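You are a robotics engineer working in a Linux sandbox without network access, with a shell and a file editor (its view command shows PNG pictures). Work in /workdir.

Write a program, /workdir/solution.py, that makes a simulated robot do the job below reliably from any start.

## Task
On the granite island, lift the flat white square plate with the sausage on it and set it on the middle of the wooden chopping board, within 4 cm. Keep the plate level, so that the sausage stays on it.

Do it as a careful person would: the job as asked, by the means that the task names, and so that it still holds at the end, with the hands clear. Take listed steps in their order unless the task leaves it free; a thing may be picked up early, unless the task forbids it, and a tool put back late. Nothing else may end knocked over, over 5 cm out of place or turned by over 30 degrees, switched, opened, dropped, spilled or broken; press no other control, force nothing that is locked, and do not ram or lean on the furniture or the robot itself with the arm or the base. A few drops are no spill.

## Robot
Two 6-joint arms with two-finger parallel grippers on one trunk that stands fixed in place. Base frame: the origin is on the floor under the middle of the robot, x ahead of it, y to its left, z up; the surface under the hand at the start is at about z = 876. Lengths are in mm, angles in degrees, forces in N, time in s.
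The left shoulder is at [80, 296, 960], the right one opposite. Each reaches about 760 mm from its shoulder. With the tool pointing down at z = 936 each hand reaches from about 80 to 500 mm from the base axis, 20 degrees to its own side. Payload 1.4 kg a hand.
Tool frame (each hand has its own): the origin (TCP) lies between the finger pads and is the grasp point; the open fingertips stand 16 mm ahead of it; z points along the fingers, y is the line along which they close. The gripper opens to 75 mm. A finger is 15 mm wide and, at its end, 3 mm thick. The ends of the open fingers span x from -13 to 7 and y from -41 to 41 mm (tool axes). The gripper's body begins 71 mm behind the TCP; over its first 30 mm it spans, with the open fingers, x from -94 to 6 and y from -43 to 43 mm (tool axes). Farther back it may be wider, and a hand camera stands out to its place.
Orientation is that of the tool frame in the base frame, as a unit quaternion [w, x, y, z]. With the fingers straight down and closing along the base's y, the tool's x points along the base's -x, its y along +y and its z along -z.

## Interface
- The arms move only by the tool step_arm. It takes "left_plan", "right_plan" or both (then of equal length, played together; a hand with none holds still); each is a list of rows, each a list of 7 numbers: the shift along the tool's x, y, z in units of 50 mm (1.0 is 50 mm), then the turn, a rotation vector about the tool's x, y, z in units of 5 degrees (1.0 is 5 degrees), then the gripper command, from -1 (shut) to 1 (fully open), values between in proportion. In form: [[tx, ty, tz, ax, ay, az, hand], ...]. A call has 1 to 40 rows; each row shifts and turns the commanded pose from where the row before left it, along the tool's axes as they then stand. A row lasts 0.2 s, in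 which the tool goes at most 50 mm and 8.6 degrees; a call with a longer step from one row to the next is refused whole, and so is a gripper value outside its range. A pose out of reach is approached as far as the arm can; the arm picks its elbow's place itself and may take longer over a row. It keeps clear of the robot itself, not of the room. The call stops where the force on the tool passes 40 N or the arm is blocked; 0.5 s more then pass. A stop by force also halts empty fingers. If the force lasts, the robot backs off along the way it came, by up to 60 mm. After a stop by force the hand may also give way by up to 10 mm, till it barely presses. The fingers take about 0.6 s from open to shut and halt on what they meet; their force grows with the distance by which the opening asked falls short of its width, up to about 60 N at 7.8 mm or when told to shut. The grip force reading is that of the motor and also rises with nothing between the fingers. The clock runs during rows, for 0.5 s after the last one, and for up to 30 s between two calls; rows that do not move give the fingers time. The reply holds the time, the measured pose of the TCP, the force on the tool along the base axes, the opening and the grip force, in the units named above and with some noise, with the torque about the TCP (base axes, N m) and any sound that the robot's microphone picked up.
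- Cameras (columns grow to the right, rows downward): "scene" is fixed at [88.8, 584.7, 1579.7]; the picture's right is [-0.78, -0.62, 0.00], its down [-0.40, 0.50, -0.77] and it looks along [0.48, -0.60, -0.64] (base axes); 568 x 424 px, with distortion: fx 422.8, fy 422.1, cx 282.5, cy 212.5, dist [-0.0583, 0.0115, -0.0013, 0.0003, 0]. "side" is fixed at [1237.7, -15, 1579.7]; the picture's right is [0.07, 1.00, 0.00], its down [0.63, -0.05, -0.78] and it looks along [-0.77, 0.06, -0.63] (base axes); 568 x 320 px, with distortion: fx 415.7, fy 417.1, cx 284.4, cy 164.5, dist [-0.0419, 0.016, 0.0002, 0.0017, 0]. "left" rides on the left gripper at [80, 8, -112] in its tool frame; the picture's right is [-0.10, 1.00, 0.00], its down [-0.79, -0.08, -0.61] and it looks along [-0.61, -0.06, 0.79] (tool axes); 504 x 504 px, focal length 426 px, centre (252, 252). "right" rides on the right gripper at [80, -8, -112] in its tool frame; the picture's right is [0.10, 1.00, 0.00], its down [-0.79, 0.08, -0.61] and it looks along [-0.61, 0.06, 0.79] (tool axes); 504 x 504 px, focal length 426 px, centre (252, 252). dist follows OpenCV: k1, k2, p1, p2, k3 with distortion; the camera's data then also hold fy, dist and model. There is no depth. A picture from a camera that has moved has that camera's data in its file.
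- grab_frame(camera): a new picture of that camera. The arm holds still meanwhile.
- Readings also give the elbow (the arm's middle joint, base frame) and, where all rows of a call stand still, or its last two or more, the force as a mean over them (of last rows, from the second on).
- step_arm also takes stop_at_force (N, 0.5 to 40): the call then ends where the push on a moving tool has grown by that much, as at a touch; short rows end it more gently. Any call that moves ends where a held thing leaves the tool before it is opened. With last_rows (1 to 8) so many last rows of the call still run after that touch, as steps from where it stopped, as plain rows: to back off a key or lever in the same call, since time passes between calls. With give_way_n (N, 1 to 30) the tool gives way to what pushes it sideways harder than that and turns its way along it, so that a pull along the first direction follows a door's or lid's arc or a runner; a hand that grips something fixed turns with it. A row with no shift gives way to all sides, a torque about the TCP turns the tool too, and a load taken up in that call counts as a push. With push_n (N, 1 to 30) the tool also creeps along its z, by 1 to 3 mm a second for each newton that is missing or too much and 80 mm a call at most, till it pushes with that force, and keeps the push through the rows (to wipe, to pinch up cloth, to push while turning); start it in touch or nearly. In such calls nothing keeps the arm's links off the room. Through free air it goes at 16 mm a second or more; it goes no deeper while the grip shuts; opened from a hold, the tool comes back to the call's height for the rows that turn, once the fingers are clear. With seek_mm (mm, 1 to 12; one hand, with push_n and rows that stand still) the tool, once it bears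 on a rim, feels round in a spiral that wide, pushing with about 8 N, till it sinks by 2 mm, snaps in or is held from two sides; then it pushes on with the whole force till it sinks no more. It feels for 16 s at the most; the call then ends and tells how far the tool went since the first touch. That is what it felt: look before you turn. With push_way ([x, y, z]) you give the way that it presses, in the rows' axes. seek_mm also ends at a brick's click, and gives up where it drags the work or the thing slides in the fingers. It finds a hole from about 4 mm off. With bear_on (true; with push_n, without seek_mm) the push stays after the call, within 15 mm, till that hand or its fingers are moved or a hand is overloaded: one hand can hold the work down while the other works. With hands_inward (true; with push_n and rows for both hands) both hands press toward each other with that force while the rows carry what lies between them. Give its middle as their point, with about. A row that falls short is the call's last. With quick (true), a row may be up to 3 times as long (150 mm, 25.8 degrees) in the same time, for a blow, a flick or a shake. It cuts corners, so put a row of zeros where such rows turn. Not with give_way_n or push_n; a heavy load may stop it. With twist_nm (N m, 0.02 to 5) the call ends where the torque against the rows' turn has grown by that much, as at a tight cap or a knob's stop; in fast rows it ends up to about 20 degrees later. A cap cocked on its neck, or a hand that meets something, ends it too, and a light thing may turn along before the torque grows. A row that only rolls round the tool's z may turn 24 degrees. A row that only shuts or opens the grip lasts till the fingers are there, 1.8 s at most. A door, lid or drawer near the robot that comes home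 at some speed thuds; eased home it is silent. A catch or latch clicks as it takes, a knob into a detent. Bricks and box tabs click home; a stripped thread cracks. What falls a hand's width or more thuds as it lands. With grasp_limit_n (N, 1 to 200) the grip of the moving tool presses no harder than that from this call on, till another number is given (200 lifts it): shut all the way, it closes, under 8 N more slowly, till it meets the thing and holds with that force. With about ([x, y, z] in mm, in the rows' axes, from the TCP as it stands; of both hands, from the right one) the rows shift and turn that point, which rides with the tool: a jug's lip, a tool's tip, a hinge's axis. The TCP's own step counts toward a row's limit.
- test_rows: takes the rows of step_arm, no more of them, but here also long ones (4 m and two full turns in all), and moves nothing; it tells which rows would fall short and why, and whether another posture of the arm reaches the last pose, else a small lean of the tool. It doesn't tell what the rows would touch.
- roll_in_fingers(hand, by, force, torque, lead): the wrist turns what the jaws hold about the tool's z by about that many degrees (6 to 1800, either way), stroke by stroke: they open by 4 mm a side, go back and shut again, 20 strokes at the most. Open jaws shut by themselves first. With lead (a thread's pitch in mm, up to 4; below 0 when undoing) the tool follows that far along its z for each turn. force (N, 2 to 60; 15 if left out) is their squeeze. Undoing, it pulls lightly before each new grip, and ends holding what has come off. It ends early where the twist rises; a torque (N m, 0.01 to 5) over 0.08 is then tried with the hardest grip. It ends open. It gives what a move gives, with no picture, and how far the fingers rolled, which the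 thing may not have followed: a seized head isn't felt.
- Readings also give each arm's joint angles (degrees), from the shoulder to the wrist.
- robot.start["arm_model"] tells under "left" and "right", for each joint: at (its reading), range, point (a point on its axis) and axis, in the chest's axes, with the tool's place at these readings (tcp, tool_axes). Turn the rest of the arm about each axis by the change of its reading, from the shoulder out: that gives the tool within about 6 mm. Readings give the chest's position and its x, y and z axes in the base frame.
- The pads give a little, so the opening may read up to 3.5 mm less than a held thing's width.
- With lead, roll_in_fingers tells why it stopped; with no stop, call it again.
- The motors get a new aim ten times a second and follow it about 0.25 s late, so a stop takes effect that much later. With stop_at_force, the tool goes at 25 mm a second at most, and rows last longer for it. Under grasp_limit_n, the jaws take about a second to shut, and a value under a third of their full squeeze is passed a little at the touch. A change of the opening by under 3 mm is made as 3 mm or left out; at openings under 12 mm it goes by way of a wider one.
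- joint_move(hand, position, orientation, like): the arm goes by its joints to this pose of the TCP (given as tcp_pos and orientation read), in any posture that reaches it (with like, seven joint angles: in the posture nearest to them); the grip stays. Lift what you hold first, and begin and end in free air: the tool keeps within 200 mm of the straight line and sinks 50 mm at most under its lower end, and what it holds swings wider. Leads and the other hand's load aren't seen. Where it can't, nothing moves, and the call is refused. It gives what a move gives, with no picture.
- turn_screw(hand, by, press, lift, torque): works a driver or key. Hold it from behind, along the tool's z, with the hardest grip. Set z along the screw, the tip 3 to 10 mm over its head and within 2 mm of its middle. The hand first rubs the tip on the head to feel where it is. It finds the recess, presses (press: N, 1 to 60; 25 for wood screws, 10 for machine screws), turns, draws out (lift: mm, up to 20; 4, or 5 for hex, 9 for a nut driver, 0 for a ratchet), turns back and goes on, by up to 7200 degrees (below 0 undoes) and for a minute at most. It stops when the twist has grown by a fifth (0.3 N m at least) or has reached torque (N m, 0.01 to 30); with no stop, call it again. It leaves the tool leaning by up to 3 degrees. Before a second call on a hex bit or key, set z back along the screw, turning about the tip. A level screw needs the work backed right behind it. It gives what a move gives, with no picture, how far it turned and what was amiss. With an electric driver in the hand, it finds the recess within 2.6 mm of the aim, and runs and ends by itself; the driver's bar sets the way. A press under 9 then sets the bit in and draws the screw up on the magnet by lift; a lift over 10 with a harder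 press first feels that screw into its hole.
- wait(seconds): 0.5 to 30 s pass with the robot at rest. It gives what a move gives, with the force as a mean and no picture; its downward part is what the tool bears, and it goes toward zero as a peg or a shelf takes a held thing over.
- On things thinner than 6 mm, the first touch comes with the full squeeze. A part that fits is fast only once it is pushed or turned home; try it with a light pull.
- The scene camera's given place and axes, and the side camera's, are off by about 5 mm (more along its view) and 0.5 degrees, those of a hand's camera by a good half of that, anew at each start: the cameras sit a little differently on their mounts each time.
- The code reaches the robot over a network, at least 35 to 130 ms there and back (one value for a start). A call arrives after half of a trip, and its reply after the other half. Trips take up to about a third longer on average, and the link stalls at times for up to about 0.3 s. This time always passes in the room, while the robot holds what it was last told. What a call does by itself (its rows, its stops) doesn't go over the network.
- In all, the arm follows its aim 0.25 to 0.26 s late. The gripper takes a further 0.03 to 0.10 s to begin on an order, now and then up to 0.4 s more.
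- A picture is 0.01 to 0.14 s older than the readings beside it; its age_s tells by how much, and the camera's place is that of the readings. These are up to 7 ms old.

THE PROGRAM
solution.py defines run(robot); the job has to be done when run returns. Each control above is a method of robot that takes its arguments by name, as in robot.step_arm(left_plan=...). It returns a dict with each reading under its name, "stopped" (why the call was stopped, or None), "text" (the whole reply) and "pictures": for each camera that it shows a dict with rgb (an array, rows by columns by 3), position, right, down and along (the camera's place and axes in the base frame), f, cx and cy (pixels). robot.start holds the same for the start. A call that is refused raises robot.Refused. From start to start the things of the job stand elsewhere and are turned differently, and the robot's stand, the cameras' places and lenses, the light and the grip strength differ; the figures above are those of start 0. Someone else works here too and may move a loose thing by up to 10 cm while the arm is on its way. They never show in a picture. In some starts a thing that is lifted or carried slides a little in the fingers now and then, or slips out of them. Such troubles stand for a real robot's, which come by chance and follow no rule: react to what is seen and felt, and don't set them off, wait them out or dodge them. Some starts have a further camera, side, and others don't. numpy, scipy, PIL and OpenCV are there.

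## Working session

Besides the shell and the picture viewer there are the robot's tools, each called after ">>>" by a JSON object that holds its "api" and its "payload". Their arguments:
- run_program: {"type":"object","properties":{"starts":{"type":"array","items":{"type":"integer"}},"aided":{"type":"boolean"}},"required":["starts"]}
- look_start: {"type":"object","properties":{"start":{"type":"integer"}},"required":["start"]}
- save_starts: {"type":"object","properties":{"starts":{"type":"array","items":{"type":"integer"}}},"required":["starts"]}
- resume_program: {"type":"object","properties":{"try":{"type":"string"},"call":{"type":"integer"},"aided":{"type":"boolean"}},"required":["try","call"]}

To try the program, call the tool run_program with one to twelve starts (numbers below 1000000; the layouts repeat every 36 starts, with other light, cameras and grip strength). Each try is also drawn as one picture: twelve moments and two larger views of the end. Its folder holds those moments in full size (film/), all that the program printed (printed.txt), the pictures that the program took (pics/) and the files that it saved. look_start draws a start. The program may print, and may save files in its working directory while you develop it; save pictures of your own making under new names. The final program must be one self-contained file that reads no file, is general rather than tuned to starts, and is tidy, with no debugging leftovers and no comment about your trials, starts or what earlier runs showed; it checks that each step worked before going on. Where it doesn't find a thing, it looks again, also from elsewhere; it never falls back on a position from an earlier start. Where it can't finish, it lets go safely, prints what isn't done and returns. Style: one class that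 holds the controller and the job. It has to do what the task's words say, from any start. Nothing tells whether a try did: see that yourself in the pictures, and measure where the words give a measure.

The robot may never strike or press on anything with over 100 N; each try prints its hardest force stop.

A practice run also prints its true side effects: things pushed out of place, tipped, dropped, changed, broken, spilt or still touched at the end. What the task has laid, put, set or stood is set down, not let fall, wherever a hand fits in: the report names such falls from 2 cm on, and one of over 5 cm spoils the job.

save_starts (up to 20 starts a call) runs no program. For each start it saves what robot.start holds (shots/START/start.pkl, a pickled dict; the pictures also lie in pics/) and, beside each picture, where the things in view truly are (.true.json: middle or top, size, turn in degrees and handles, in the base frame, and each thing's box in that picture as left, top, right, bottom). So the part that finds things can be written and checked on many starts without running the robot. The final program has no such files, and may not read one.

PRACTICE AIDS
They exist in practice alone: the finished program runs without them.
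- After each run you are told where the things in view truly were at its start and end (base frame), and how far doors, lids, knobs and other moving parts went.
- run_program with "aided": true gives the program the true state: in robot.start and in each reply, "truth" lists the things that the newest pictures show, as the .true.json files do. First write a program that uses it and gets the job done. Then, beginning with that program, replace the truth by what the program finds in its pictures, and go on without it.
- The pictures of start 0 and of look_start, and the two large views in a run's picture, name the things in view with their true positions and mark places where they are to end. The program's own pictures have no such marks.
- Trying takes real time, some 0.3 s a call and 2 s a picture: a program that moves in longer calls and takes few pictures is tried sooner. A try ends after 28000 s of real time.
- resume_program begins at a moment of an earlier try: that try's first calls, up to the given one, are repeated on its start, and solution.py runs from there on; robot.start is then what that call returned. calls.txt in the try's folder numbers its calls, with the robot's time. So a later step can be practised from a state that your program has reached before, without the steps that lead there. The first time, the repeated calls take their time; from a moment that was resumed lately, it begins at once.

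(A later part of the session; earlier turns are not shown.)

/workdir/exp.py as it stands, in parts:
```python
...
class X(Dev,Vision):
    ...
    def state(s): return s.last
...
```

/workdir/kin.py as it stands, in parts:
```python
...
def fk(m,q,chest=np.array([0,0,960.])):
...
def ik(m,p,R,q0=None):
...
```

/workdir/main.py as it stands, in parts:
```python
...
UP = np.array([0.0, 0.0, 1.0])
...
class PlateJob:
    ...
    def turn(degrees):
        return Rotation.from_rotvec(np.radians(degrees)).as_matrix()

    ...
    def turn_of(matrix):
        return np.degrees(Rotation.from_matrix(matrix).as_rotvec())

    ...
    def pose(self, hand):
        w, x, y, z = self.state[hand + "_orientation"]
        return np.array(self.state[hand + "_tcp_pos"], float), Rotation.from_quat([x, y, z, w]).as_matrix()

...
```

```bash
cd /workdir && grep -v 'scene board \[' runs/010_start40/dev.txt | sed -E 's/ +/ /g; s/\.0//g; s/\. / /g; s/hand out of reach, approached as far as the arm can//' | cut -c1-230 | sed -n '5,200p' | grep -v '#.* left plate.* d\[' | head -n 75
```

```text
go_to_lookout l t9.2 [ 330 201 1030.] lag [-0 1 -0.] [0 0 0.] Fz 1.2 gap 31.7 0 
grip (1, -8)
pick l t11.5 [ 484 -26 1065.] lag [0 4 3.] [-1 -1 1.] Fz -4.1 gap 31.7 0.1 
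 #1 left plate [ 626 -158 955.] [-8.4 -0.4 1.7] s0.59 a0.88 tool [-114 6 191.] TRUE [628, -137, 925] 90 0
pick l t13.6 [ 483 -143 965.] lag [0 4 3.] [ 0 0 -0.] Fz 0.2 gap 31.7 0 
 #2 left plate [ 622 -137 938.] [-0.7 0.5 0.4] s0.48 a10 tool [ 12 41 134.] TRUE [628, -137, 925] 90 0
pick l t14.8 [ 489 -148 950.] lag [-1 2 7.] [ 0 -0 0.] Fz 1.2 gap 31.7 0.1 
pick l t15.6 [ 490 -148 950.] lag [-2 0 10.] [-0 -1 1.] Fz 3.4 gap 31.7 0 
pick l t16.4 [ 491 -149 950.] lag [-2 -2 13.] [-1 -2 1.] Fz 1.5 gap 31.4 0 
 #3 left plate [ 627 -129 937.] [-0 0 0.5] s0.43 a0.95 tool [ 19 51 123.] TRUE [628, -137, 925] 90 0
pick l t18.2 [ 526 -151 950.] lag [-7 -9 19.] [-2 -2 -1.] Fz 1.5 gap 31.4 0.1 
pick l t19 [ 529 -150 950.] lag [ -7 -12 19.] [-2 -1 -1.] Fz 1.2 gap 31.4 0.1 
 #4 left plate [ 626 -130 936.] [ 0.2 -0.3 0.8] s0.38 a10 tool [18 36 88.] TRUE [628, -137, 925] 90 0
pick l t21.3 [ 532 -146 942.] lag [-3 -7 19.] [-2 -2 -0.] Fz 2.8 gap 2.9 53.4 
carry l t22.9 [ 532 -146 944.] lag [-2 -6 -2.] [-1 -1 -1.] Fz -3 gap 2.9 53 
carry l t24.5 [ 532 -145 947.] lag [ -2 -5 -20.] [-0 1 -0.] Fz -3.6 gap 2.9 53.1 
carry l t26 [ 531 -144 951.] lag [ -3 -2 -36.] [ 2 3 -1.] Fz -4.7 gap 2.9 52.8 
carry l t27.6 [ 530 -144 952.] lag [ -6 1 -50.] [ 4 5 -1.] Fz -5.4 gap 2.9 52.9 
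 #10 scene plate [ 629 -128 942.] [ 1.7 3.7 -0.4] s0.93 a10 TRUE [632, -134, 930] 89 4
carry l t30.3 [ 528 -149 962.] lag [ -7 1 -58.] [ 5 7 -3.] Fz -3.4 gap 2.9 52.8 
 #12 scene plate [ 628 -133 953.] [ 1.5 2.3 -0.7] s0.93 a10 TRUE [631, -140, 941] 89 2
carry l t32.2 [ 531 -150 970.] lag [ -4 0 -58.] [ 5 7 -3.] Fz -5.4 gap 2.9 52.5 
 #14 scene plate [ 631 -134 964.] [ 0.5 -0.1 -0.1] s0.93 a10 TRUE [634, -141, 953] 89 1
carry l t34.5 [ 555 -102 966.] lag [ -8 -2 -63.] [ 6 7 -2.] Fz -4.9 gap 2.9 52.6 
 #16 scene plate [652 -88 959.] [-0.9 0.7 -0.4] s0.92 a10 TRUE [655, -95, 947] 89 1
carry l t36.5 [561 -95 976.] lag [ -8 -2 -68.] [ 5 8 -2.] Fz -7.1 gap 2.9 53 
 #18 scene plate [658 -83 970.] [-0.4 0.4 -0.3] s0.92 a10 TRUE [662, -90, 958] 89 0
carry l t38.8 [589 -45 982.] lag [ -7 -2 -66.] [ 5 8 -2.] Fz -6.3 gap 2.9 52.9 
 #20 scene plate [686 -30 974.] [0.1 1 1.7] s0.91 a10 TRUE [689, -37, 962] 91 0
carry l t41 [614 8 980.] lag [-10 -2 -68.] [ 5 10 -2.] Fz -6.1 gap 2.9 53.3 
 #22 scene plate [710 24 969.] [-0.6 1.8 2.9] s0.91 a10 TRUE [714, 17, 958] 93 1
carry l t43.3 [643 60 977.] lag [ -9 -2 -73.] [ 4 11 -2.] Fz -4.4 gap 2.9 53 
 #24 scene plate [738 78 966.] [-1.2 1.6 3.3] s0.91 a10 TRUE [743, 69, 955] 93 2
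carry l t46.1 [666 113 968.] lag [ -9 -2 -73.] [ 4 11 -2.] Fz -1.5 gap 2.9 53.6 FAIL stopped in row 5 (left hand): the arm was blocked; the commanded pose is now the measured one 
set_down l t47.5 [665 112 965.] lag [-10 -2 -75.] [ 4 11 -2.] Fz 0.1 gap 2.9 53.5 
set_down l t50.7 [664 111 960.] lag [-2 -1 -7.] [ 1 0 -1.] Fz 5.7 gap 2.9 53.2 
set_down l t52.1 [663 111 958.] lag [-3 -1 6.] [ 1 -1 -1.] Fz 8.5 gap 2.9 53.1 
let_go l t54 [661 112 950.] lag [ -5 -0 -15.] [ 1 1 -0.] Fz 4.4 gap 31.9 0 
withdraw l t55.8 [622 101 951.] lag [ 3 8 -18.] [1 2 1.] Fz 0.6 gap 32.6 1.5 
withdraw l t57.2 [598 86 990.] lag [ -3 1 -64.] [ 4 10 -1.] Fz -2.8 gap 32.4 0.1 
go_to_lookout l t59.5 [ 330 202 1026.] lag [ 0 2 -4.] [ 3 9 -1.] Fz 1.9 gap 32.4 0.1 
 #26 scene plate [718 123 956.] [0.4 0.8 5.6] s10 a10 TRUE [724, 114, 947] 95 0
go_to_lookout l t60.8 [ 330 202 1026.] lag [ 0 2 -4.] [ 3 9 -1.] Fz 1.1 gap 32.4 0.1 
grip (6, 0)
pick l t62.8 [ 563 174 1059.] lag [ 3 -4 -39.] [ 4 8 -1.] Fz -2.2 gap 32.4 0.1 
 #27 left plate [701 130 962.] [-0.3 4.2 5.2] s0.53 a0.84 tool [-74 14 157.] TRUE [724, 114, 947] 95 0
pick l t64.4 [561 110 989.] lag [ -6 1 -40.] [ 3 9 -1.] Fz 2.9 gap 32.4 0.1 
 #28 left plate [714 125 949.] [ 0.4 -0.4 5 ] s0.43 a0.90 tool [ 0 55 133.] TRUE [724, 114, 947] 95 0
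pick l t65.7 [564 111 954.] lag [-11 2 -41.] [ 3 8 -1.] Fz 3.6 gap 32.4 0 
pick l t66.5 [564 112 950.] lag [-13 3 -44.] [ 3 9 -1.] Fz -0.5 gap 32.4 0 
pick l t67.2 [564 112 950.] lag [-13 3 -44.] [ 3 9 -1.] Fz 1.6 gap 32.4 0 
 #29 left plate [715 121 955.] [ 0.8 -0.1 4.7] s0.24 a0.66 tool [ -4 80 112.] TRUE [724, 114, 947] 95 0
pick l t68.9 [593 106 949.] lag [-19 -5 -38.] [ 3 8 -1.] Fz 3.5 gap 32.2 0.2 
pick l t69.7 [594 107 948.] lag [-20 -7 -37.] [ 3 7 -2.] Fz 3.3 gap 32.2 0 
 #30 left plate [720 126 957.] [0.8 1.1 5.5] s0.21 a0.71 tool [ 8 67 88.] TRUE [726, 114, 947] 95 0
pick l t72 [600 114 934.] lag [-15 2 -42.] [ 3 8 -1.] Fz 2.5 gap 0 40.9 
let_go l t73.9 [602 114 947.] lag [-1 -1 7.] [ 0 -1 -0.] Fz 5.6 gap 31.4 0 
withdraw l t75.7 [566 98 947.] lag [ 4 11 2.] [-1 -0 2.] Fz 3.8 gap 31.7 0 
withdraw l t77.1 [539 80 978.] lag [ -6 5 -53.] [ 5 9 -0.] Fz -3.8 gap 32.4 0 
go_to_lookout l t79.2 [ 331 204 1027.] lag [ 1 4 -3.] [ 3 8 -1.] Fz 2.2 gap 32.4 0 
 #31 scene plate [722 124 956.] [0.3 0.9 5.2] s10 a10 TRUE [727, 116, 947] 95 0
go_to_lookout l t80.5 [ 331 204 1027.] lag [ 1 4 -3.] [ 3 8 -1.] Fz 1.9 gap 32.4 0.1 
grip (5, 0)
pick l t82.6 [ 546 186 1057.] lag [ 1 -3 -39.] [ 4 9 -1.] Fz -3.8 gap 32.4 0.1 
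 #32 left plate [745 120 950.] [ 0.5 -0.6 5.9] s0.66 a0.94 tool [-86 35 195.] TRUE [727, 116, 947] 95 0
pick l t84.5 [576 107 963.] lag [-10 2 -42.] [ 3 8 -1.] Fz 3.3 gap 32.4 0.1 
 #33 left plate [718 118 959.] [-0.2 1 4.5] s0.28 a0.80 tool [ -7 66 131.] TRUE [727, 116, 947] 95 0
pick l t85.6 [580 106 949.] lag [-15 4 -35.] [ 3 7 -1.] Fz 3.5 gap 32.4 0 
pick l t86.3 [582 105 948.] lag [-16 5 -35.] [ 3 7 -0.] Fz 2.4 gap 32.4 0.1 
pick l t87.1 [582 105 949.] lag [-15 5 -34.] [4 7 0.] Fz 1.3 gap 32.4 0.1 
 #34 left plate [721 125 956.] [0.3 1 4.6] s0.24 a0.67 tool [ -4 75 118.] TRUE [727, 116, 947] 95 0
pick l t88.8 [613 91 948.] lag [-22 -12 -31.] [ 3 6 -2.] Fz 3.8 gap 31.9 0 
pick l t89.6 [616 92 948.] lag [-21 -17 -29.] [ 2 6 -3.] Fz 5 gap 31.9 0.1 
 #35 left plate [722 125 959.] [1.4 0.4 4.4] s0.16 a0.38 INVALID tool [15 62 88.] TRUE [745, 116, 947] 99 0
withdraw l t91.6 [594 85 949.] lag [ -2 4 -32.] [ 2 5 -0.] Fz 1.4 gap 32.2 0.1 
```

```bash
cd /workdir && grep -n -E '^ ?4[0-9][^0-9]|^ ?5[0-2][^0-9]' runs/010_start40/calls.txt | cut -c1-200 | head -n 14; grep -E '^(carry|lift|set_down)' runs/008_start4/dev.txt | cut -c1-110 | tail -n 9; for s in 41 42 43 44 45 46 47; do echo $s $(grep '^grip' runs/010_start$s/dev.txt) $(grep -c FAIL runs/010_start$s/dev.txt) $(grep -c UNSEEN runs/010_start$s/dev.txt) z: $(grep 'left plate.* d\[' runs/010_start$s/dev.txt | sed -E 's/.*TRUE \[[^,]*,[^,]*, 9([0-9]+)\.0\] [0-9.]+ ([0-9]+)/\1\/\2/') lag: $(grep '^carry' runs/010_start$s/dev.txt | sed -E 's/.*lag \[ *[-0-9.]+ +[-0-9.]+ +([-0-9]+).*/\1/' | sort -n | head -n1); done
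```

```text
40:40 36.5 s grab_frame
41:41 36.7 s grab_frame
42:42 38.8 s step_arm
43:43 38.8 s grab_frame
44:44 39.0 s grab_frame
45:45 41.0 s step_arm
46:46 41.1 s grab_frame
47:47 41.3 s grab_frame
48:48 43.3 s step_arm
49:49 43.4 s grab_frame
50:50 43.6 s grab_frame
51:51 46.1 s step_arm
52:52 46.2 s grab_frame
lift l t46.4 [ 525.7 -137.9  994. ] lag [-14.5   4.8 -59.1] [ 7.9  7.8 -4. ] Fz -6.4 gap 2.8 53.4  
lift l t47.8 [ 526.2 -135.5  973.5] lag [-13.8   5.8 -61.8] [ 7.9  8.1 -3.7] Fz -2.6 gap 2.8 52.8  
carry l t50.1 [560.1 -64.7 963.5] lag [-16.9   6.4 -74.3] [ 9.2  9.4 -3. ] Fz -4.4 gap 2.8 52.9  
carry l t52.4 [598.9   5.3 978.8] lag [-15.5   6.2 -71.5] [ 8.9 10.8 -2.7] Fz -4.9 gap 2.8 52.5  
carry l t54.7 [635.3  71.4 980.2] lag [-16.    1.6 -67.4] [ 8.1 11.2 -2.5] Fz -4.0 gap 2.8 52.7  
carry l t57.1 [669.6 145.3 981.8] lag [-17.4   4.1 -61.7] [ 6.7 11.2 -2.2] Fz -4.0 gap 2.8 53.3  
carry l t59.4 [699.7 217.  985.3] lag [-23.1   4.7 -52.3] [ 4.7 11.6 -1.8] Fz -5.5 gap 2.8 53.1  
carry l t61.3 [730.6 264.2 982.4] lag [-20.    5.2 -46. ] [ 4.3 10.7 -1.6] Fz -5.2 gap 2.8 53.0  
set_down l t65.6 [728.7 268.9 972.8] lag [-1.8  4.7 16.6] [ 3.5 -1.2 -1.3] Fz 0.4 gap 2.8 52.9  
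41 grip (0, 0) 0 0 z: 26/1 28/2 30/4 32/4 50/1 62/1 58/1 54/1 59/2 60/2 56/1 64/2 lag: -61
42 grip (1, 0) 0 0 z: 26/1 27/2 29/3 30/4 35/3 56/1 66/2 63/1 60/1 55/2 54/2 59/2 65/2 lag: -57
43 grip (0, 0) 0 0 z: 26/1 27/2 30/4 35/4 48/0 59/1 60/1 63/1 59/1 58/1 56/2 61/2 62/1 lag: -58
44 grip (0, 0) 0 0 z: 26/1 27/2 30/4 32/4 46/2 55/1 61/1 58/1 58/1 58/1 64/1 58/1 64/1 62/0 lag: -62
45 grip (1, -8) 1 0 z: 27/1 27/1 28/2 30/4 30/4 38/2 66/3 37/2 52/1 72/1 59/1 63/1 59/1 49/2 lag: -70
46 grip (1, 0) 0 0 z: 26/1 28/2 30/4 31/4 48/1 53/1 64/1 64/1 57/1 59/1 60/1 57/2 59/1 lag: -58
47 grip (1, 0) 0 0 z: 25/0 27/1 30/4 31/4 39/3 55/0 63/1 61/1 60/2 57/2 60/1 lag: -57
```

```bash
cd /workdir && grep -B3 -A3 FAIL runs/010_start45/dev.txt | grep -v '#' | cut -c1-260; grep '^carry' runs/010_start45/dev.txt | cut -c1-90; cat main.py > solution.py; cat >> solution.py <<'E'

def run(robot):
    np.set_printoptions(precision=1, suppress=True)
    j = PlateJob.__new__(PlateJob); j.robot = robot; j.state = robot.start; j.held = None
    p, R = j.pose('left'); j.opening = {'left': 0.0}
    c, C = p + [9, 2, 73], j.turn([-4, -11, 2]) @ R
    print(j.state['left_joint angles'])
    for k in range(7):
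        c2 = c + [10, 17, 4]
        rows = j.rows((c, C), (c2, C), (0, 0), 10, 5); c = c2
        j.state = robot.step_arm(left_plan=rows); p, R = j.pose('left')
        print(p, 'lag', p - c, j.turn_of(R @ C.T), j.state['left_ft_force'], j.state['left_joint angles'], j.state['stopped'])
        if j.state['stopped']:
            print(j.state['text'][:600]); j.state = robot.wait(seconds=2); print(j.pose('left')[0]); break
E
```

```text
carry l t47.1 [583. 193. 968.] lag [-12.  -2. -68.] [ 3. 11. -1.] Fz -0.3 gap 3.0 53.2 FAIL stopped in row 4 (left hand): the arm was blocked; the commanded pose is now the measured one 
set_down l t48.6 [582. 194. 964.] lag [-13.  -1. -70.] [ 3. 12. -1.] Fz 1.5 gap 3.0 53.1  
set_down l t51.6 [580. 191. 959.] lag [-3. -2. -7.] [-0.  1. -1.] Fz 8.0 gap 3.0 53.4  
carry l t22.0 [ 532. -144.  944.] lag [-2. -8. -4.] [-1. -0. -1.] Fz -0.5 gap 3.0 53.2  
carry l t23.6 [ 531. -142.  947.] lag [ -3.  -6. -23.] [-0.  1. -0.] Fz -4.3 gap 3.0 53.7 
carry l t25.1 [ 529. -140.  952.] lag [ -5.  -3. -38.] [ 2.  4. -1.] Fz -3.6 gap 3.0 54.0 
carry l t26.6 [ 529. -140.  952.] lag [ -7.   1. -53.] [ 4.  6. -2.] Fz -6.5 gap 3.0 52.8 
carry l t28.3 [ 531. -144.  959.] lag [ -7.   0. -60.] [ 6.  7. -3.] Fz -6.8 gap 3.0 52.7 
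carry l t30.3 [ 532. -147.  980.] lag [ -2.   0. -49.] [ 5.  6. -1.] Fz -4.2 gap 3.0 53.1 
carry l t32.6 [532. -91. 959.] lag [-10.  -3. -61.] [ 6.  8. -2.] Fz -5.4 gap 3.0 53.1  
carry l t34.9 [544. -83. 971.] lag [ -9.  -2. -70.] [ 7.  8. -2.] Fz -9.1 gap 3.0 52.5  
carry l t37.4 [554. -28. 990.] lag [ -7.  -3. -61.] [ 5.  9. -2.] Fz -4.5 gap 3.0 53.0  
carry l t39.7 [560.  32. 979.] lag [ -9.  -3. -63.] [ 5. 10. -2.] Fz -5.0 gap 3.0 52.7  
carry l t42.1 [567.  90. 981.] lag [-11.  -2. -64.] [ 4. 10. -1.] Fz -2.7 gap 3.0 52.9  
carry l t44.5 [576. 149. 978.] lag [-12.  -2. -68.] [ 3. 11. -1.] Fz -5.8 gap 3.0 52.6  
carry l t47.1 [583. 193. 968.] lag [-12.  -2. -68.] [ 3. 11. -1.] Fz -0.3 gap 3.0 53.2 FAI
```

>>> {"api": "resume_program", "payload": {"try": "010_start40", "call": 48}}

```text
start 40: the program ran to its end; ended at 49 s after 3 calls; force stops 0; side effects: plate is still touched; picture: runs/011_start40/film.png
truly, at the start (base frame, mm): square plate middle [628.0, -137.0, 925.0], turned 90.0 degrees; board top [836.0, 243.0, 936.0], turned 82.0 degrees; onion middle [553.0, -324.0, 947.0], turned 109.0 degrees; spice dish middle [317.0, 410.0, 930.0], turned 90.0 degrees; bay leaf middle [342.0, 437.0, 935.0], turned 48.0 degrees; bay leaf middle [306.0, 445.0, 936.0], turned 108.0 degrees; onion middle [617.0, -380.0, 952.0], turned 89.0 degrees; smoked sausage middle [626.0, -138.0, 934.0]; tomato middle [707.0, -298.0, 948.0]; utensil crock middle [440.0, 520.0, 994.0], turned 90.0 degrees; square bowl middle [625.0, -531.0, 945.0], turned 84.0 degrees; vegetable cupboard drawer middle [695.0, -117.0, 758.0], slid to 0.0 (shut 0.0, open 370.0); tomato middle [775.0, -410.0, 947.0]
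truly, at the end (base frame, mm): square plate middle [759.0, 103.0, 951.0], turned 93.0 degrees; board top [836.0, 243.0, 936.0], turned 82.0 degrees; smoked sausage middle [757.0, 102.0, 960.0]; wooden board middle [836.0, 243.0, 925.0], turned 82.0 degrees; vegetable cupboard drawer middle [695.0, -117.0, 758.0], slid to 0.0 (shut 0.0, open 370.0); onion middle [553.0, -324.0, 947.0], turned 109.0 degrees; onion middle [617.0, -380.0, 952.0], turned 89.0 degrees; tomato middle [707.0, -298.0, 948.0]; square bowl middle [625.0, -531.0, 945.0], turned 84.0 degrees
truly, parts that move: vegetable cupboard drawer slides from 0 (shut) to 370 (open) mm: 0 at the start, 0 to 0 on the way, 0 at the end
[31.9, 42.2, 0.0, 79.4, -7.3, 114.1, -67.6]
[652.3  77.8 978.9] lag [ -9.5  -1.8 -74.9] [ 3.7 11.1 -1.8] [5.5, -3.4, -6.5] [29.7, 41.9, 0.0, 79.5, -7.5, 112.1, -68.2] None
[658.6  93.9 971. ] lag [-13.2  -2.7 -86.8] [ 4.1 12.8 -2.2] [-1.4, -0.5, -1.3] [27.6, 42.0, 0.0, 79.6, -6.3, 109.5, -68.8] stopped in row 3 (left hand): the arm was blocked; the commanded pose is now the measured one
time: 46.1
left_tcp_pos: [658.6, 93.9, 971.0]
left_orientation: [0.442, 0.56, 0.623, 0.32]
left_ft_force: [-1.4, -0.5, -1.3]
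left_moment: [0.08, -0.13, 0.0]
left_finger_gap: 2.9
left_grasp_force: 53.2
left_joint angles: [27.6, 42.0, 0.0, 79.6, -6.3, 109.5, -68.8]
left_elbow: [233.9, 208.8, 1156.1]
right_tcp_pos: [248.8, -401.0, 993.2]
right_orientation: [0.0, -0.003, 1.0, -0.005]
right_ft_force: [0.0, -0.1, 0.5]
right_moment: [0.0, 0.0, 0.01]
right_finger_gap: 74.9
right_grasp_force: 0.0
right_joint angles: [-23.0, -4.3, 0.0, 105.6, 78.4, 90.5, -23.4]
right_elbow: [60.0, -300.0, 1222.9]
left j
[658.6  93.9 970.9]
```

```bash
cd /workdir && cat > jerr.py <<'E'
from kin import *
import re,sys
np.set_printoptions(precision=1,suppress=True,linewidth=200)
for d in sys.argv[1:]:
    L=pickle.load(open(f'runs/{d}/log.pkl','rb'));m=L['arm_model']['left'];St={e['state']['time']:e['state'] for e in L['log']}
    print(d);out=[]
    for l in open(f'runs/{d}/dev.txt'):
        g=re.match(r'(carry|lift) l t([\d.]+) \[(.*?)\] lag \[(.*?)\] \[(.*?)\]',l)
        if not g or float(g[2]) not in St: continue
        s=St[float(g[2])];q=np.array(s['left_joint angles']);p,R,_=fk(m,q)
        lag=np.array(g[4].split(),float);w=np.array(g[5].split(),float)
        qc,e=ik(m,p-lag,Rot.from_rotvec(-np.radians(w)).as_matrix()@R,q)
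        out.append(f"{lag} {np.delete(q,2).round()} {np.delete(qc-q,2)} {'FAIL' if 'FAIL' in l else ''}")
        if 'FAIL' in l: break
    print('\n'.join(out[5:7]+out[-4:]))
E
python jerr.py 009_start0 010_start40 010_start45 010_start44 008_start3
```

```text
009_start0
[-11.   5. -82.] [ 51.  51.  63.   8. 116. -66.] [ 0.3 -3.3 -2.7 -6.7  3.5 -2.3] 
[-11.  -0. -70.] [ 48.  43.  74.   2. 118. -66.] [-0.1 -3.3 -1.7 -6.4  2.8 -1.9] 
[-12.   3. -63.] [ 39.  32.  96.  -8. 117. -66.] [-0.1 -3.1 -0.9 -8.   1.8 -2.1] 
[-13.   2. -62.] [ 34.  27. 103. -11. 115. -67.] [-0.1 -2.9 -1.4 -7.   1.7 -1.9] 
[-14.  -1. -60.] [ 29.  23. 109. -12. 113. -68.] [-0.4 -2.9 -1.4 -6.7  1.4 -1.9] 
[-14.   1. -60.] [ 24.  20. 113. -14. 112. -68.] [ 0.1 -2.6 -1.1 -7.9  2.  -2.1] 
010_start40
[ -4.   0. -58.] [ 56.  57.  53.   9. 130. -58.] [ 0.4 -2.1 -2.5 -4.6  4.3 -1.8] 
[ -8.  -2. -63.] [ 51.  52.  64.   4. 128. -59.] [-0.3 -3.5 -1.5 -4.8  2.2 -1. ] 
[ -7.  -2. -66.] [ 45.  47.  68.   2. 124. -62.] [-0.1 -3.3 -2.1 -4.7  2.6 -1.4] 
[-10.  -2. -68.] [ 38.  44.  75.  -3. 120. -64.] [-0.2 -3.  -1.4 -7.4  2.5 -1.8] 
[ -9.  -2. -73.] [ 32.  42.  79.  -7. 114. -68.] [ 0.  -3.2 -1.4 -7.6  2.7 -1.8] 
[ -9.  -2. -73.] [ 26.  42.  80.  -7. 109. -71.] [ 0.  -3.6 -1.1 -7.1  2.3 -0.5] FAIL
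010_start45
[ -2.   0. -49.] [ 56.  58.  51.   9. 133. -63.] [ 0.2 -3.4  1.2 -6.8  2.  -2.2] 
[-10.  -3. -61.] [ 52.  47.  73.   2. 128. -64.] [-0.4 -3.8  0.1 -7.3  2.6 -2.1] 
[ -9.  -3. -63.] [ 40.  31.  98. -12. 120. -69.] [-0.2 -3.3 -0.5 -8.3  2.6 -2.2] 
[-11.  -2. -64.] [ 34.  26. 106. -17. 116. -73.] [-0.5 -3.2 -1.3 -7.   1.2 -2.2] 
[-12.  -2. -68.] [ 27.  22. 112. -21. 110. -76.] [-0.4 -3.2 -1.7 -7.   1.3 -2.1] 
[-12.  -2. -68.] [ 20.  21. 115. -20. 104. -78.] [-0.4 -3.6 -1.5 -6.4  0.9 -0.7] FAIL
010_start44
[ -6.  -1. -43.] [ 53.  28. 102.  -4. 137. -60.] [-0.1 -3.  -0.9 -4.   2.9 -1.4] 
[ -7.   2. -46.] [ 45.  25. 108.  -7. 131. -65.] [ 0.2 -2.7 -1.5 -4.2  3.  -0.9] 
[-18.   0. -53.] [ 22.  23. 111. -16. 113. -77.] [-0.4 -1.1 -2.5 -7.1  1.3 -1.6] 
[-18.  -0. -58.] [ 14.  28. 106. -17. 108. -80.] [-0.1 -1.2 -2.4 -7.7  1.5 -1.4] 
[-18.  -1. -59.] [  8.  32.  98. -15. 103. -83.] [-0.2 -1.1 -2.3 -7.8  0.3 -1.5] 
[-17.  -3. -62.] [  4.  36.  92. -14. 100. -85.] [-0.3 -1.3 -2.4 -7.5  0.3 -1.7] 
008_start3
[ -8.1  -1.1 -44.1] [ 53.  32.  94.   6. 136. -56.] [-0.2 -2.7 -0.9 -4.8  3.4 -1.3] 
[-10.1   0.9 -46.7] [ 44.  26. 104.  -2. 130. -61.] [-0.1 -2.8 -1.2 -5.1  2.9 -1.2] 
[-11.5   1.7 -49.6] [ 34.  23. 110.  -6. 123. -66.] [ 0.  -2.8 -0.7 -6.8  2.5 -1.2] 
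[-14.    1.5 -56.4] [ 23.  22. 112. -12. 116. -72.] [ 0.  -2.8 -1.  -7.4  1.8 -1.5] 
[-20.1  -0.9 -55.4] [ 13.  23. 110. -13. 108. -77.] [-0.3 -1.2 -2.3 -7.6  1.1 -1.4] 
[-20.9  -0.4 -60.4] [ 12.  25. 109. -14. 107. -79.] [-0.1 -1.4 -2.3 -8.4  1.5 -1.4] 
```

```bash
cd /workdir && grep ' 21.3 s' runs/010_start40/calls.txt; cat main.py > solution.py; cat >> solution.py <<'E'

def run(robot):
    np.set_printoptions(precision=1, suppress=True)
    j = PlateJob.__new__(PlateJob); j.robot = robot; j.state = robot.start; j.held = None
    p, R = j.pose('left'); j.opening = {'left': 0.0}
    c, C = p + [9, 2, 73], j.turn([-4, -11, 2]) @ R
    for k, d in enumerate([(0, 0, 4)] * 6 + [(-8, 5, 0)] * 2):
        c2 = c + d
        rows = j.rows((c, C), (c2, C), (0, 0), 10, 5); c = c2
        t = j.state['time']
        j.state = robot.step_arm(left_plan=rows); p, R = j.pose('left')
        print(round(j.state['time'] - t, 1), p, 'lag', p - c, j.turn_of(R @ C.T), j.state['left_joint angles'], j.state['stopped'])
        if j.state['stopped']: break
E
```

```text
19 21.3 s step_arm
```

>>> {"api": "resume_program", "payload": {"try": "010_start40", "call": 48}}

```text
start 40: the program ran to its end; ended at 45 s after 1 calls; force stops 0; side effects: plate is still touched; picture: runs/012_start40/film.png
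truly, at the start (base frame, mm): square plate middle [628.0, -137.0, 925.0], turned 90.0 degrees; board top [836.0, 243.0, 936.0], turned 82.0 degrees; onion middle [553.0, -324.0, 947.0], turned 109.0 degrees; spice dish middle [317.0, 410.0, 930.0], turned 90.0 degrees; bay leaf middle [342.0, 437.0, 935.0], turned 48.0 degrees; bay leaf middle [306.0, 445.0, 936.0], turned 108.0 degrees; onion middle [617.0, -380.0, 952.0], turned 89.0 degrees; smoked sausage middle [626.0, -138.0, 934.0]; tomato middle [707.0, -298.0, 948.0]; utensil crock middle [440.0, 520.0, 994.0], turned 90.0 degrees; square bowl middle [625.0, -531.0, 945.0], turned 84.0 degrees; vegetable cupboard drawer middle [695.0, -117.0, 758.0], slid to 0.0 (shut 0.0, open 370.0); tomato middle [775.0, -410.0, 947.0]
truly, at the end (base frame, mm): square plate middle [739.0, 69.0, 949.0], turned 92.0 degrees; board top [836.0, 243.0, 936.0], turned 82.0 degrees; smoked sausage middle [737.0, 68.0, 958.0]; wooden board middle [836.0, 243.0, 925.0], turned 82.0 degrees; vegetable cupboard drawer middle [695.0, -117.0, 758.0], slid to 0.0 (shut 0.0, open 370.0); onion middle [553.0, -324.0, 947.0], turned 109.0 degrees; tomato middle [707.0, -298.0, 948.0]; onion middle [617.0, -380.0, 952.0], turned 89.0 degrees; square bowl middle [625.0, -531.0, 945.0], turned 84.0 degrees; small potato middle [955.0, -254.0, 935.0], turned 89.0 degrees
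truly, parts that move: vegetable cupboard drawer slides from 0 (shut) to 370 (open) mm: 0 at the start, 0 to 0 on the way, 0 at the end
1.3 [639.2  60.1 968.5] lag [-12.6  -2.5 -85.3] [ 5.  13.  -2.8] [31.9, 42.2, 0.0, 79.8, -5.6, 113.2, -67.7] stopped in row 1 (left hand): the arm was blocked; the commanded pose is now the measured one
```

```bash
cd /workdir && cat main.py > solution.py; cat >> solution.py <<'E'

def run(robot):
    np.set_printoptions(precision=1, suppress=True)
    j = PlateJob.__new__(PlateJob); j.robot = robot; j.state = robot.start; j.held = None
    p, R = j.pose('left'); j.opening = {'left': 0.0}
    c, C = p + [9, 2, 73], j.turn([-4, -11, 2]) @ R
    for call in ([(0, 0, 3)] * 8 + [(0, 0, -4)] * 3, [(0, 0, 3)] * 8 + [(0, 0, -4)] * 3, [(5, 10, 2)] * 8 + [(0, 0, -4)] * 3):
        rows = []
        for d in call:
            c2 = c + d
            rows += j.rows((c, C), (c2, C), (0, 0), 20, 5); c = c2
        t = j.state['time']
        j.state = robot.step_arm(left_plan=rows); p, R = j.pose('left')
        print(round(j.state['time'] - t, 1), p, 'lag', p - c, j.turn_of(R @ C.T), j.state['left_joint angles'], j.state['stopped'])
        if j.state['stopped']: break
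E
```

```text
(no output)
```

>>> {"api": "resume_program", "payload": {"try": "010_start40", "call": 48}}

```text
start 40: the program ran to its end; ended at 52 s after 3 calls; force stops 0; side effects: plate is still touched; picture: runs/013_start40/film.png
truly, at the start (base frame, mm): square plate middle [628.0, -137.0, 925.0], turned 90.0 degrees; board top [836.0, 243.0, 936.0], turned 82.0 degrees; onion middle [553.0, -324.0, 947.0], turned 109.0 degrees; spice dish middle [317.0, 410.0, 930.0], turned 90.0 degrees; bay leaf middle [342.0, 437.0, 935.0], turned 48.0 degrees; bay leaf middle [306.0, 445.0, 936.0], turned 108.0 degrees; onion middle [617.0, -380.0, 952.0], turned 89.0 degrees; smoked sausage middle [626.0, -138.0, 934.0]; tomato middle [707.0, -298.0, 948.0]; utensil crock middle [440.0, 520.0, 994.0], turned 90.0 degrees; square bowl middle [625.0, -531.0, 945.0], turned 84.0 degrees; vegetable cupboard drawer middle [695.0, -117.0, 758.0], slid to 0.0 (shut 0.0, open 370.0); tomato middle [775.0, -410.0, 947.0]
truly, at the end (base frame, mm): square plate middle [772.0, 146.0, 955.0], turned 93.0 degrees; board top [836.0, 243.0, 936.0], turned 82.0 degrees; smoked sausage middle [771.0, 146.0, 964.0]; wooden board middle [836.0, 243.0, 925.0], turned 82.0 degrees; onion middle [553.0, -324.0, 947.0], turned 109.0 degrees; vegetable cupboard drawer middle [695.0, -117.0, 758.0], slid to 0.0 (shut 0.0, open 370.0); onion middle [617.0, -380.0, 952.0], turned 89.0 degrees; square bowl middle [625.0, -531.0, 945.0], turned 84.0 degrees; tomato middle [707.0, -298.0, 948.0]
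truly, parts that move: vegetable cupboard drawer slides from 0 (shut) to 370 (open) mm: 0 at the start, 0 to 0 on the way, 0 at the end
2.8 [643.6  60.5 994.1] lag [ -8.2  -2.1 -67.7] [ 3.9 10.4 -2. ] [31.9, 41.1, 0.0, 77.8, -5.2, 114.1, -67.7] None
2.7 [ 644.5   60.1 1007.4] lag [ -7.3  -2.5 -66.4] [ 3.7 10.3 -1.9] [31.9, 40.5, 0.0, 75.8, -2.9, 114.0, -67.7] None
3.3 [673.5 138.2 982.4] lag [-18.3  -4.4 -95.4] [ 3.6 16.4 -2.3] [22.0, 40.8, 0.0, 76.2, 1.3, 103.9, -69.7] stopped in row 11 (left hand): the arm was blocked; the commanded pose is now the measured one
```

```bash
cd /workdir && cat main.py > solution.py; cat >> solution.py <<'E'

def run(robot):
    np.set_printoptions(precision=1, suppress=True)
    j = PlateJob.__new__(PlateJob); j.robot = robot; j.state = robot.start; j.held = None
    p, R = j.pose('left'); j.opening = {'left': 0.0}
    c, C = p + [3, 7, -19], j.turn([2, 2, 0]) @ R
    for d in [20] + [5] * 20:
        c2 = c - d * UP
        rows = j.rows((c, C), (c2, C), (0, 0), 20, 5); c = c2
        t = j.state['time']
        j.state = robot.step_arm(left_plan=rows); p, R = j.pose('left')
        print(round(j.state['time'] - t, 1), (p - c).round(), j.turn_of(R @ C.T).round(), j.state['left_ft_force'][2], j.state['stopped'] or '', end='; ')
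        if j.state['stopped']: break
E
```

```text
(no output)
```

>>> {"api": "resume_program", "payload": {"try": "010_start40", "call": 19}}

```text
start 40: the program ran to its end; ended at 37 s after 21 calls; force stops 0; side effects: plate is still touched; picture: runs/014_start40/film.png
truly, at the start (base frame, mm): square plate middle [628.0, -137.0, 925.0], turned 90.0 degrees; board top [836.0, 243.0, 936.0], turned 82.0 degrees; onion middle [553.0, -324.0, 947.0], turned 109.0 degrees; spice dish middle [317.0, 410.0, 930.0], turned 90.0 degrees; bay leaf middle [342.0, 437.0, 935.0], turned 48.0 degrees; bay leaf middle [306.0, 445.0, 936.0], turned 108.0 degrees; onion middle [617.0, -380.0, 952.0], turned 89.0 degrees; smoked sausage middle [626.0, -138.0, 934.0]; tomato middle [707.0, -298.0, 948.0]; utensil crock middle [440.0, 520.0, 994.0], turned 90.0 degrees; square bowl middle [625.0, -531.0, 945.0], turned 84.0 degrees; vegetable cupboard drawer middle [695.0, -117.0, 758.0], slid to 0.0 (shut 0.0, open 370.0); tomato middle [775.0, -410.0, 947.0]
truly, at the end (base frame, mm): square plate middle [638.0, -131.0, 935.0], turned 95.0 degrees; board top [836.0, 243.0, 936.0], turned 82.0 degrees; smoked sausage middle [629.0, -129.0, 942.0]; onion middle [553.0, -324.0, 947.0], turned 109.0 degrees; tomato middle [707.0, -298.0, 948.0]; vegetable cupboard drawer middle [695.0, -117.0, 758.0], slid to 0.0 (shut 0.0, open 370.0); onion middle [617.0, -380.0, 952.0], turned 89.0 degrees; tomato middle [775.0, -410.0, 947.0]; square bowl middle [625.0, -531.0, 945.0], turned 84.0 degrees; small potato middle [955.0, -254.0, 935.0], turned 89.0 degrees
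truly, parts that move: vegetable cupboard drawer slides from 0 (shut) to 370 (open) mm: 0 at the start, 0 to 0 on the way, 0 at the end
0.8 [-1. -8. 34.] [-2. -4.  1.] 4.8 ; 0.7 [-1. -8. 39.] [-2. -4.  1.] 5.9 ; 0.8 [-1. -8. 43.] [-2. -4.  1.] 7.4 ; 0.8 [-0. -8. 48.] [-2. -4.  1.] 7.9 ; 0.7 [-0. -8. 52.] [-2. -5.  1.] 7.9 ; 0.8 [-0. -8. 56.] [-3. -6.  1.] 9.3 ; 0.7 [ 0. -9. 61.] [-3. -6.  2.] 9.3 ; 0.8 [ 0. -9. 65.] [-3. -7.  2.] 9.5 ; 0.8 [ 1. -9. 70.] [-3. -7.  2.] 9.9 ; 0.7 [ 1. -9. 74.] [-3. -8.  3.] 10.8 ; 0.8 [ 1. -9. 79.] [-3. -8.  3.] 11.9 ; 0.8 [ 2. -9. 84.] [-3. -9.  3.] 12.0 ; 0.7 [  2. -10.  88.] [-4. -9.  3.] 13.3 ; 0.8 [  3. -10.  93.] [ -4. -10.   4.] 13.0 ; 0.8 [  4. -10.  98.] [ -4. -10.   4.] 14.2 ; 0.7 [  4. -10. 102.] [ -4. -10.   4.] 15.2 ; 0.8 [  4. -10. 106.] [ -4. -10.   4.] 18.0 ; 0.8 [  4. -10. 111.] [ -4. -10.   4.] 18.2 ; 0.7 [  4. -10. 115.] [ -3. -11.   5.] 19.8 ; 0.8 [  3. -11. 120.] [ -3. -11.   5.] 20.9 ; 0.8 [  4. -10. 124.] [ -3. -11.   5.] 21.4 ;
```

```bash
cd /workdir && cat main.py > solution.py; cat >> solution.py <<'E'

def run(robot):
    np.set_printoptions(precision=1, suppress=True)
    j = PlateJob.__new__(PlateJob); j.robot = robot; j.state = robot.start; j.held = None
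    p, R = j.pose('left'); j.opening = {'left': 0.0}
    c, C = p + [9, 2, 73], j.turn([-4, -11, 2]) @ R
    for d, w in [((0, 0, 4), (1, 1.5, 0)), ((0, 0, 4), (0, 0, 0)), ((0, 0, 4), (0, 0, 0)), ((0, 0, 4), (0, 0, 0)), ((0, 0, -14), (0, 0, 0))] + [((0, 0, 0), (-.3, -.5, 0))] * 8:
        c2, C2 = c + d, j.turn(w) @ C
        rows = j.rows((c, C), (c2, C2), (0, 0), 20, 5); c, C = c2, C2
        j.state = robot.step_arm(left_plan=rows); p, R = j.pose('left')
        print(p[2], (p - c), j.turn_of(R @ C.T), j.state['stopped'] or '')
        if j.state['stopped']: break
E
cat > oerr.py <<'E'
import pickle,re,sys,numpy as np
from scipy.spatial.transform import Rotation as Rot
np.set_printoptions(precision=1,suppress=True,linewidth=200)
for d in sys.argv[1:]:
    L=pickle.load(open(f'runs/{d}/log.pkl','rb'));St={e['state']['time']:e for e in L['log']};out=[]
    for l in open(f'runs/{d}/dev.txt'):
        g=re.match(r'(carry|lift) l t([\d.]+) \[(.*?)\] lag \[(.*?)\] \[(.*?)\]',l)
        if not g or float(g[2]) not in St: continue
        if 'FAIL' in l: out.append('FAIL');break
        e=St[float(g[2])];w=Rot.from_matrix(e['skew'])*Rot.from_rotvec(np.radians(np.array(g[5].split(),float)))
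        out.append(f"{np.degrees(w.magnitude()):.1f}/{np.linalg.norm(np.array(g[4].split(),float)+e['offset']):.0f}")
    print(d,np.degrees(Rot.from_matrix(e['skew']).as_rotvec()),e['offset'],' '.join(out[4:]))
E
python oerr.py 009_start0 $(cd runs; ls -d 010_*)
```

```text
009_start0 [ 0.3 -0.8 -0. ] [ 4.3 -1.1  5.2] 10.8/75 10.3/77 8.9/66 8.7/62 10.8/58 10.2/58 10.1/57 10.5/56
010_start40 [ 7.7  3.5 -0.2] [ -1.3  10.2 -10.7] 16.1/68 16.2/68 17.1/73 17.0/78 16.8/76 18.6/79 18.8/85 FAIL
010_start41 [-2.3  0.4  0. ] [22.8  2.7 -8.2] 9.2/51 9.6/51 10.5/56 10.8/62 11.7/64 12.7/69 11.9/69
010_start42 [-0.6  0.8  0. ] [ 1.6 16.6 -3.6] 9.4/59 8.0/50 7.6/48 8.8/52 10.5/55 11.1/61 11.8/63 11.9/63
010_start43 [0.4 0.8 0. ] [-1.9  3.9  2.6] 9.1/46 8.9/44 9.6/42 10.5/46 10.7/48 11.3/55 12.1/59 11.9/60
010_start44 [-0.4  0.8  0.1] [-18.1  -2.9  -2.1] 9.5/54 7.7/50 8.4/53 10.3/60 10.8/63 10.8/65 11.5/69 11.6/71 11.9/73
010_start45 [1.7 2.9 0. ] [ -9.1  -6.2 -12.6] 12.7/69 11.4/58 13.4/74 14.2/83 13.8/75 14.7/77 14.3/80 14.7/84 FAIL
010_start46 [ 1.6  1.  -0. ] [ 4.  -4.5  1.8] 10.6/46 9.6/38 9.1/38 10.0/44 11.4/47 11.2/50 11.8/55 13.0/59
010_start47 [-1.2 -0.1  0. ] [9.2 2.2 0.4] 8.2/51 6.7/44 8.3/46 9.3/48 10.0/53 10.9/57
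```

>>> {"api": "resume_program", "payload": {"try": "010_start40", "call": 48}}

```text
start 40: the program ran to its end; ended at 45 s after 1 calls; force stops 0; side effects: plate is still touched; picture: runs/015_start40/film.png
truly, at the start (base frame, mm): square plate middle [628.0, -137.0, 925.0], turned 90.0 degrees; board top [836.0, 243.0, 936.0], turned 82.0 degrees; onion middle [553.0, -324.0, 947.0], turned 109.0 degrees; spice dish middle [317.0, 410.0, 930.0], turned 90.0 degrees; bay leaf middle [342.0, 437.0, 935.0], turned 48.0 degrees; bay leaf middle [306.0, 445.0, 936.0], turned 108.0 degrees; onion middle [617.0, -380.0, 952.0], turned 89.0 degrees; smoked sausage middle [626.0, -138.0, 934.0]; tomato middle [707.0, -298.0, 948.0]; utensil crock middle [440.0, 520.0, 994.0], turned 90.0 degrees; square bowl middle [625.0, -531.0, 945.0], turned 84.0 degrees; vegetable cupboard drawer middle [695.0, -117.0, 758.0], slid to 0.0 (shut 0.0, open 370.0); tomato middle [775.0, -410.0, 947.0]
truly, at the end (base frame, mm): square plate middle [739.0, 71.0, 950.0], turned 93.0 degrees; board top [836.0, 243.0, 936.0], turned 82.0 degrees; smoked sausage middle [737.0, 70.0, 959.0]; wooden board middle [836.0, 243.0, 925.0], turned 82.0 degrees; vegetable cupboard drawer middle [695.0, -117.0, 758.0], slid to 0.0 (shut 0.0, open 370.0); onion middle [553.0, -324.0, 947.0], turned 109.0 degrees; tomato middle [707.0, -298.0, 948.0]; onion middle [617.0, -380.0, 952.0], turned 89.0 degrees; square bowl middle [625.0, -531.0, 945.0], turned 84.0 degrees; small potato middle [955.0, -254.0, 935.0], turned 89.0 degrees
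truly, parts that move: vegetable cupboard drawer slides from 0 (shut) to 370 (open) mm: 0 at the start, 0 to 0 on the way, 0 at the end
969.9 [-13.1  -1.4 -83.9] [ 4.2 12.  -2.3] stopped in row 1 (left hand): the arm was blocked; the commanded pose is now the measured one
```

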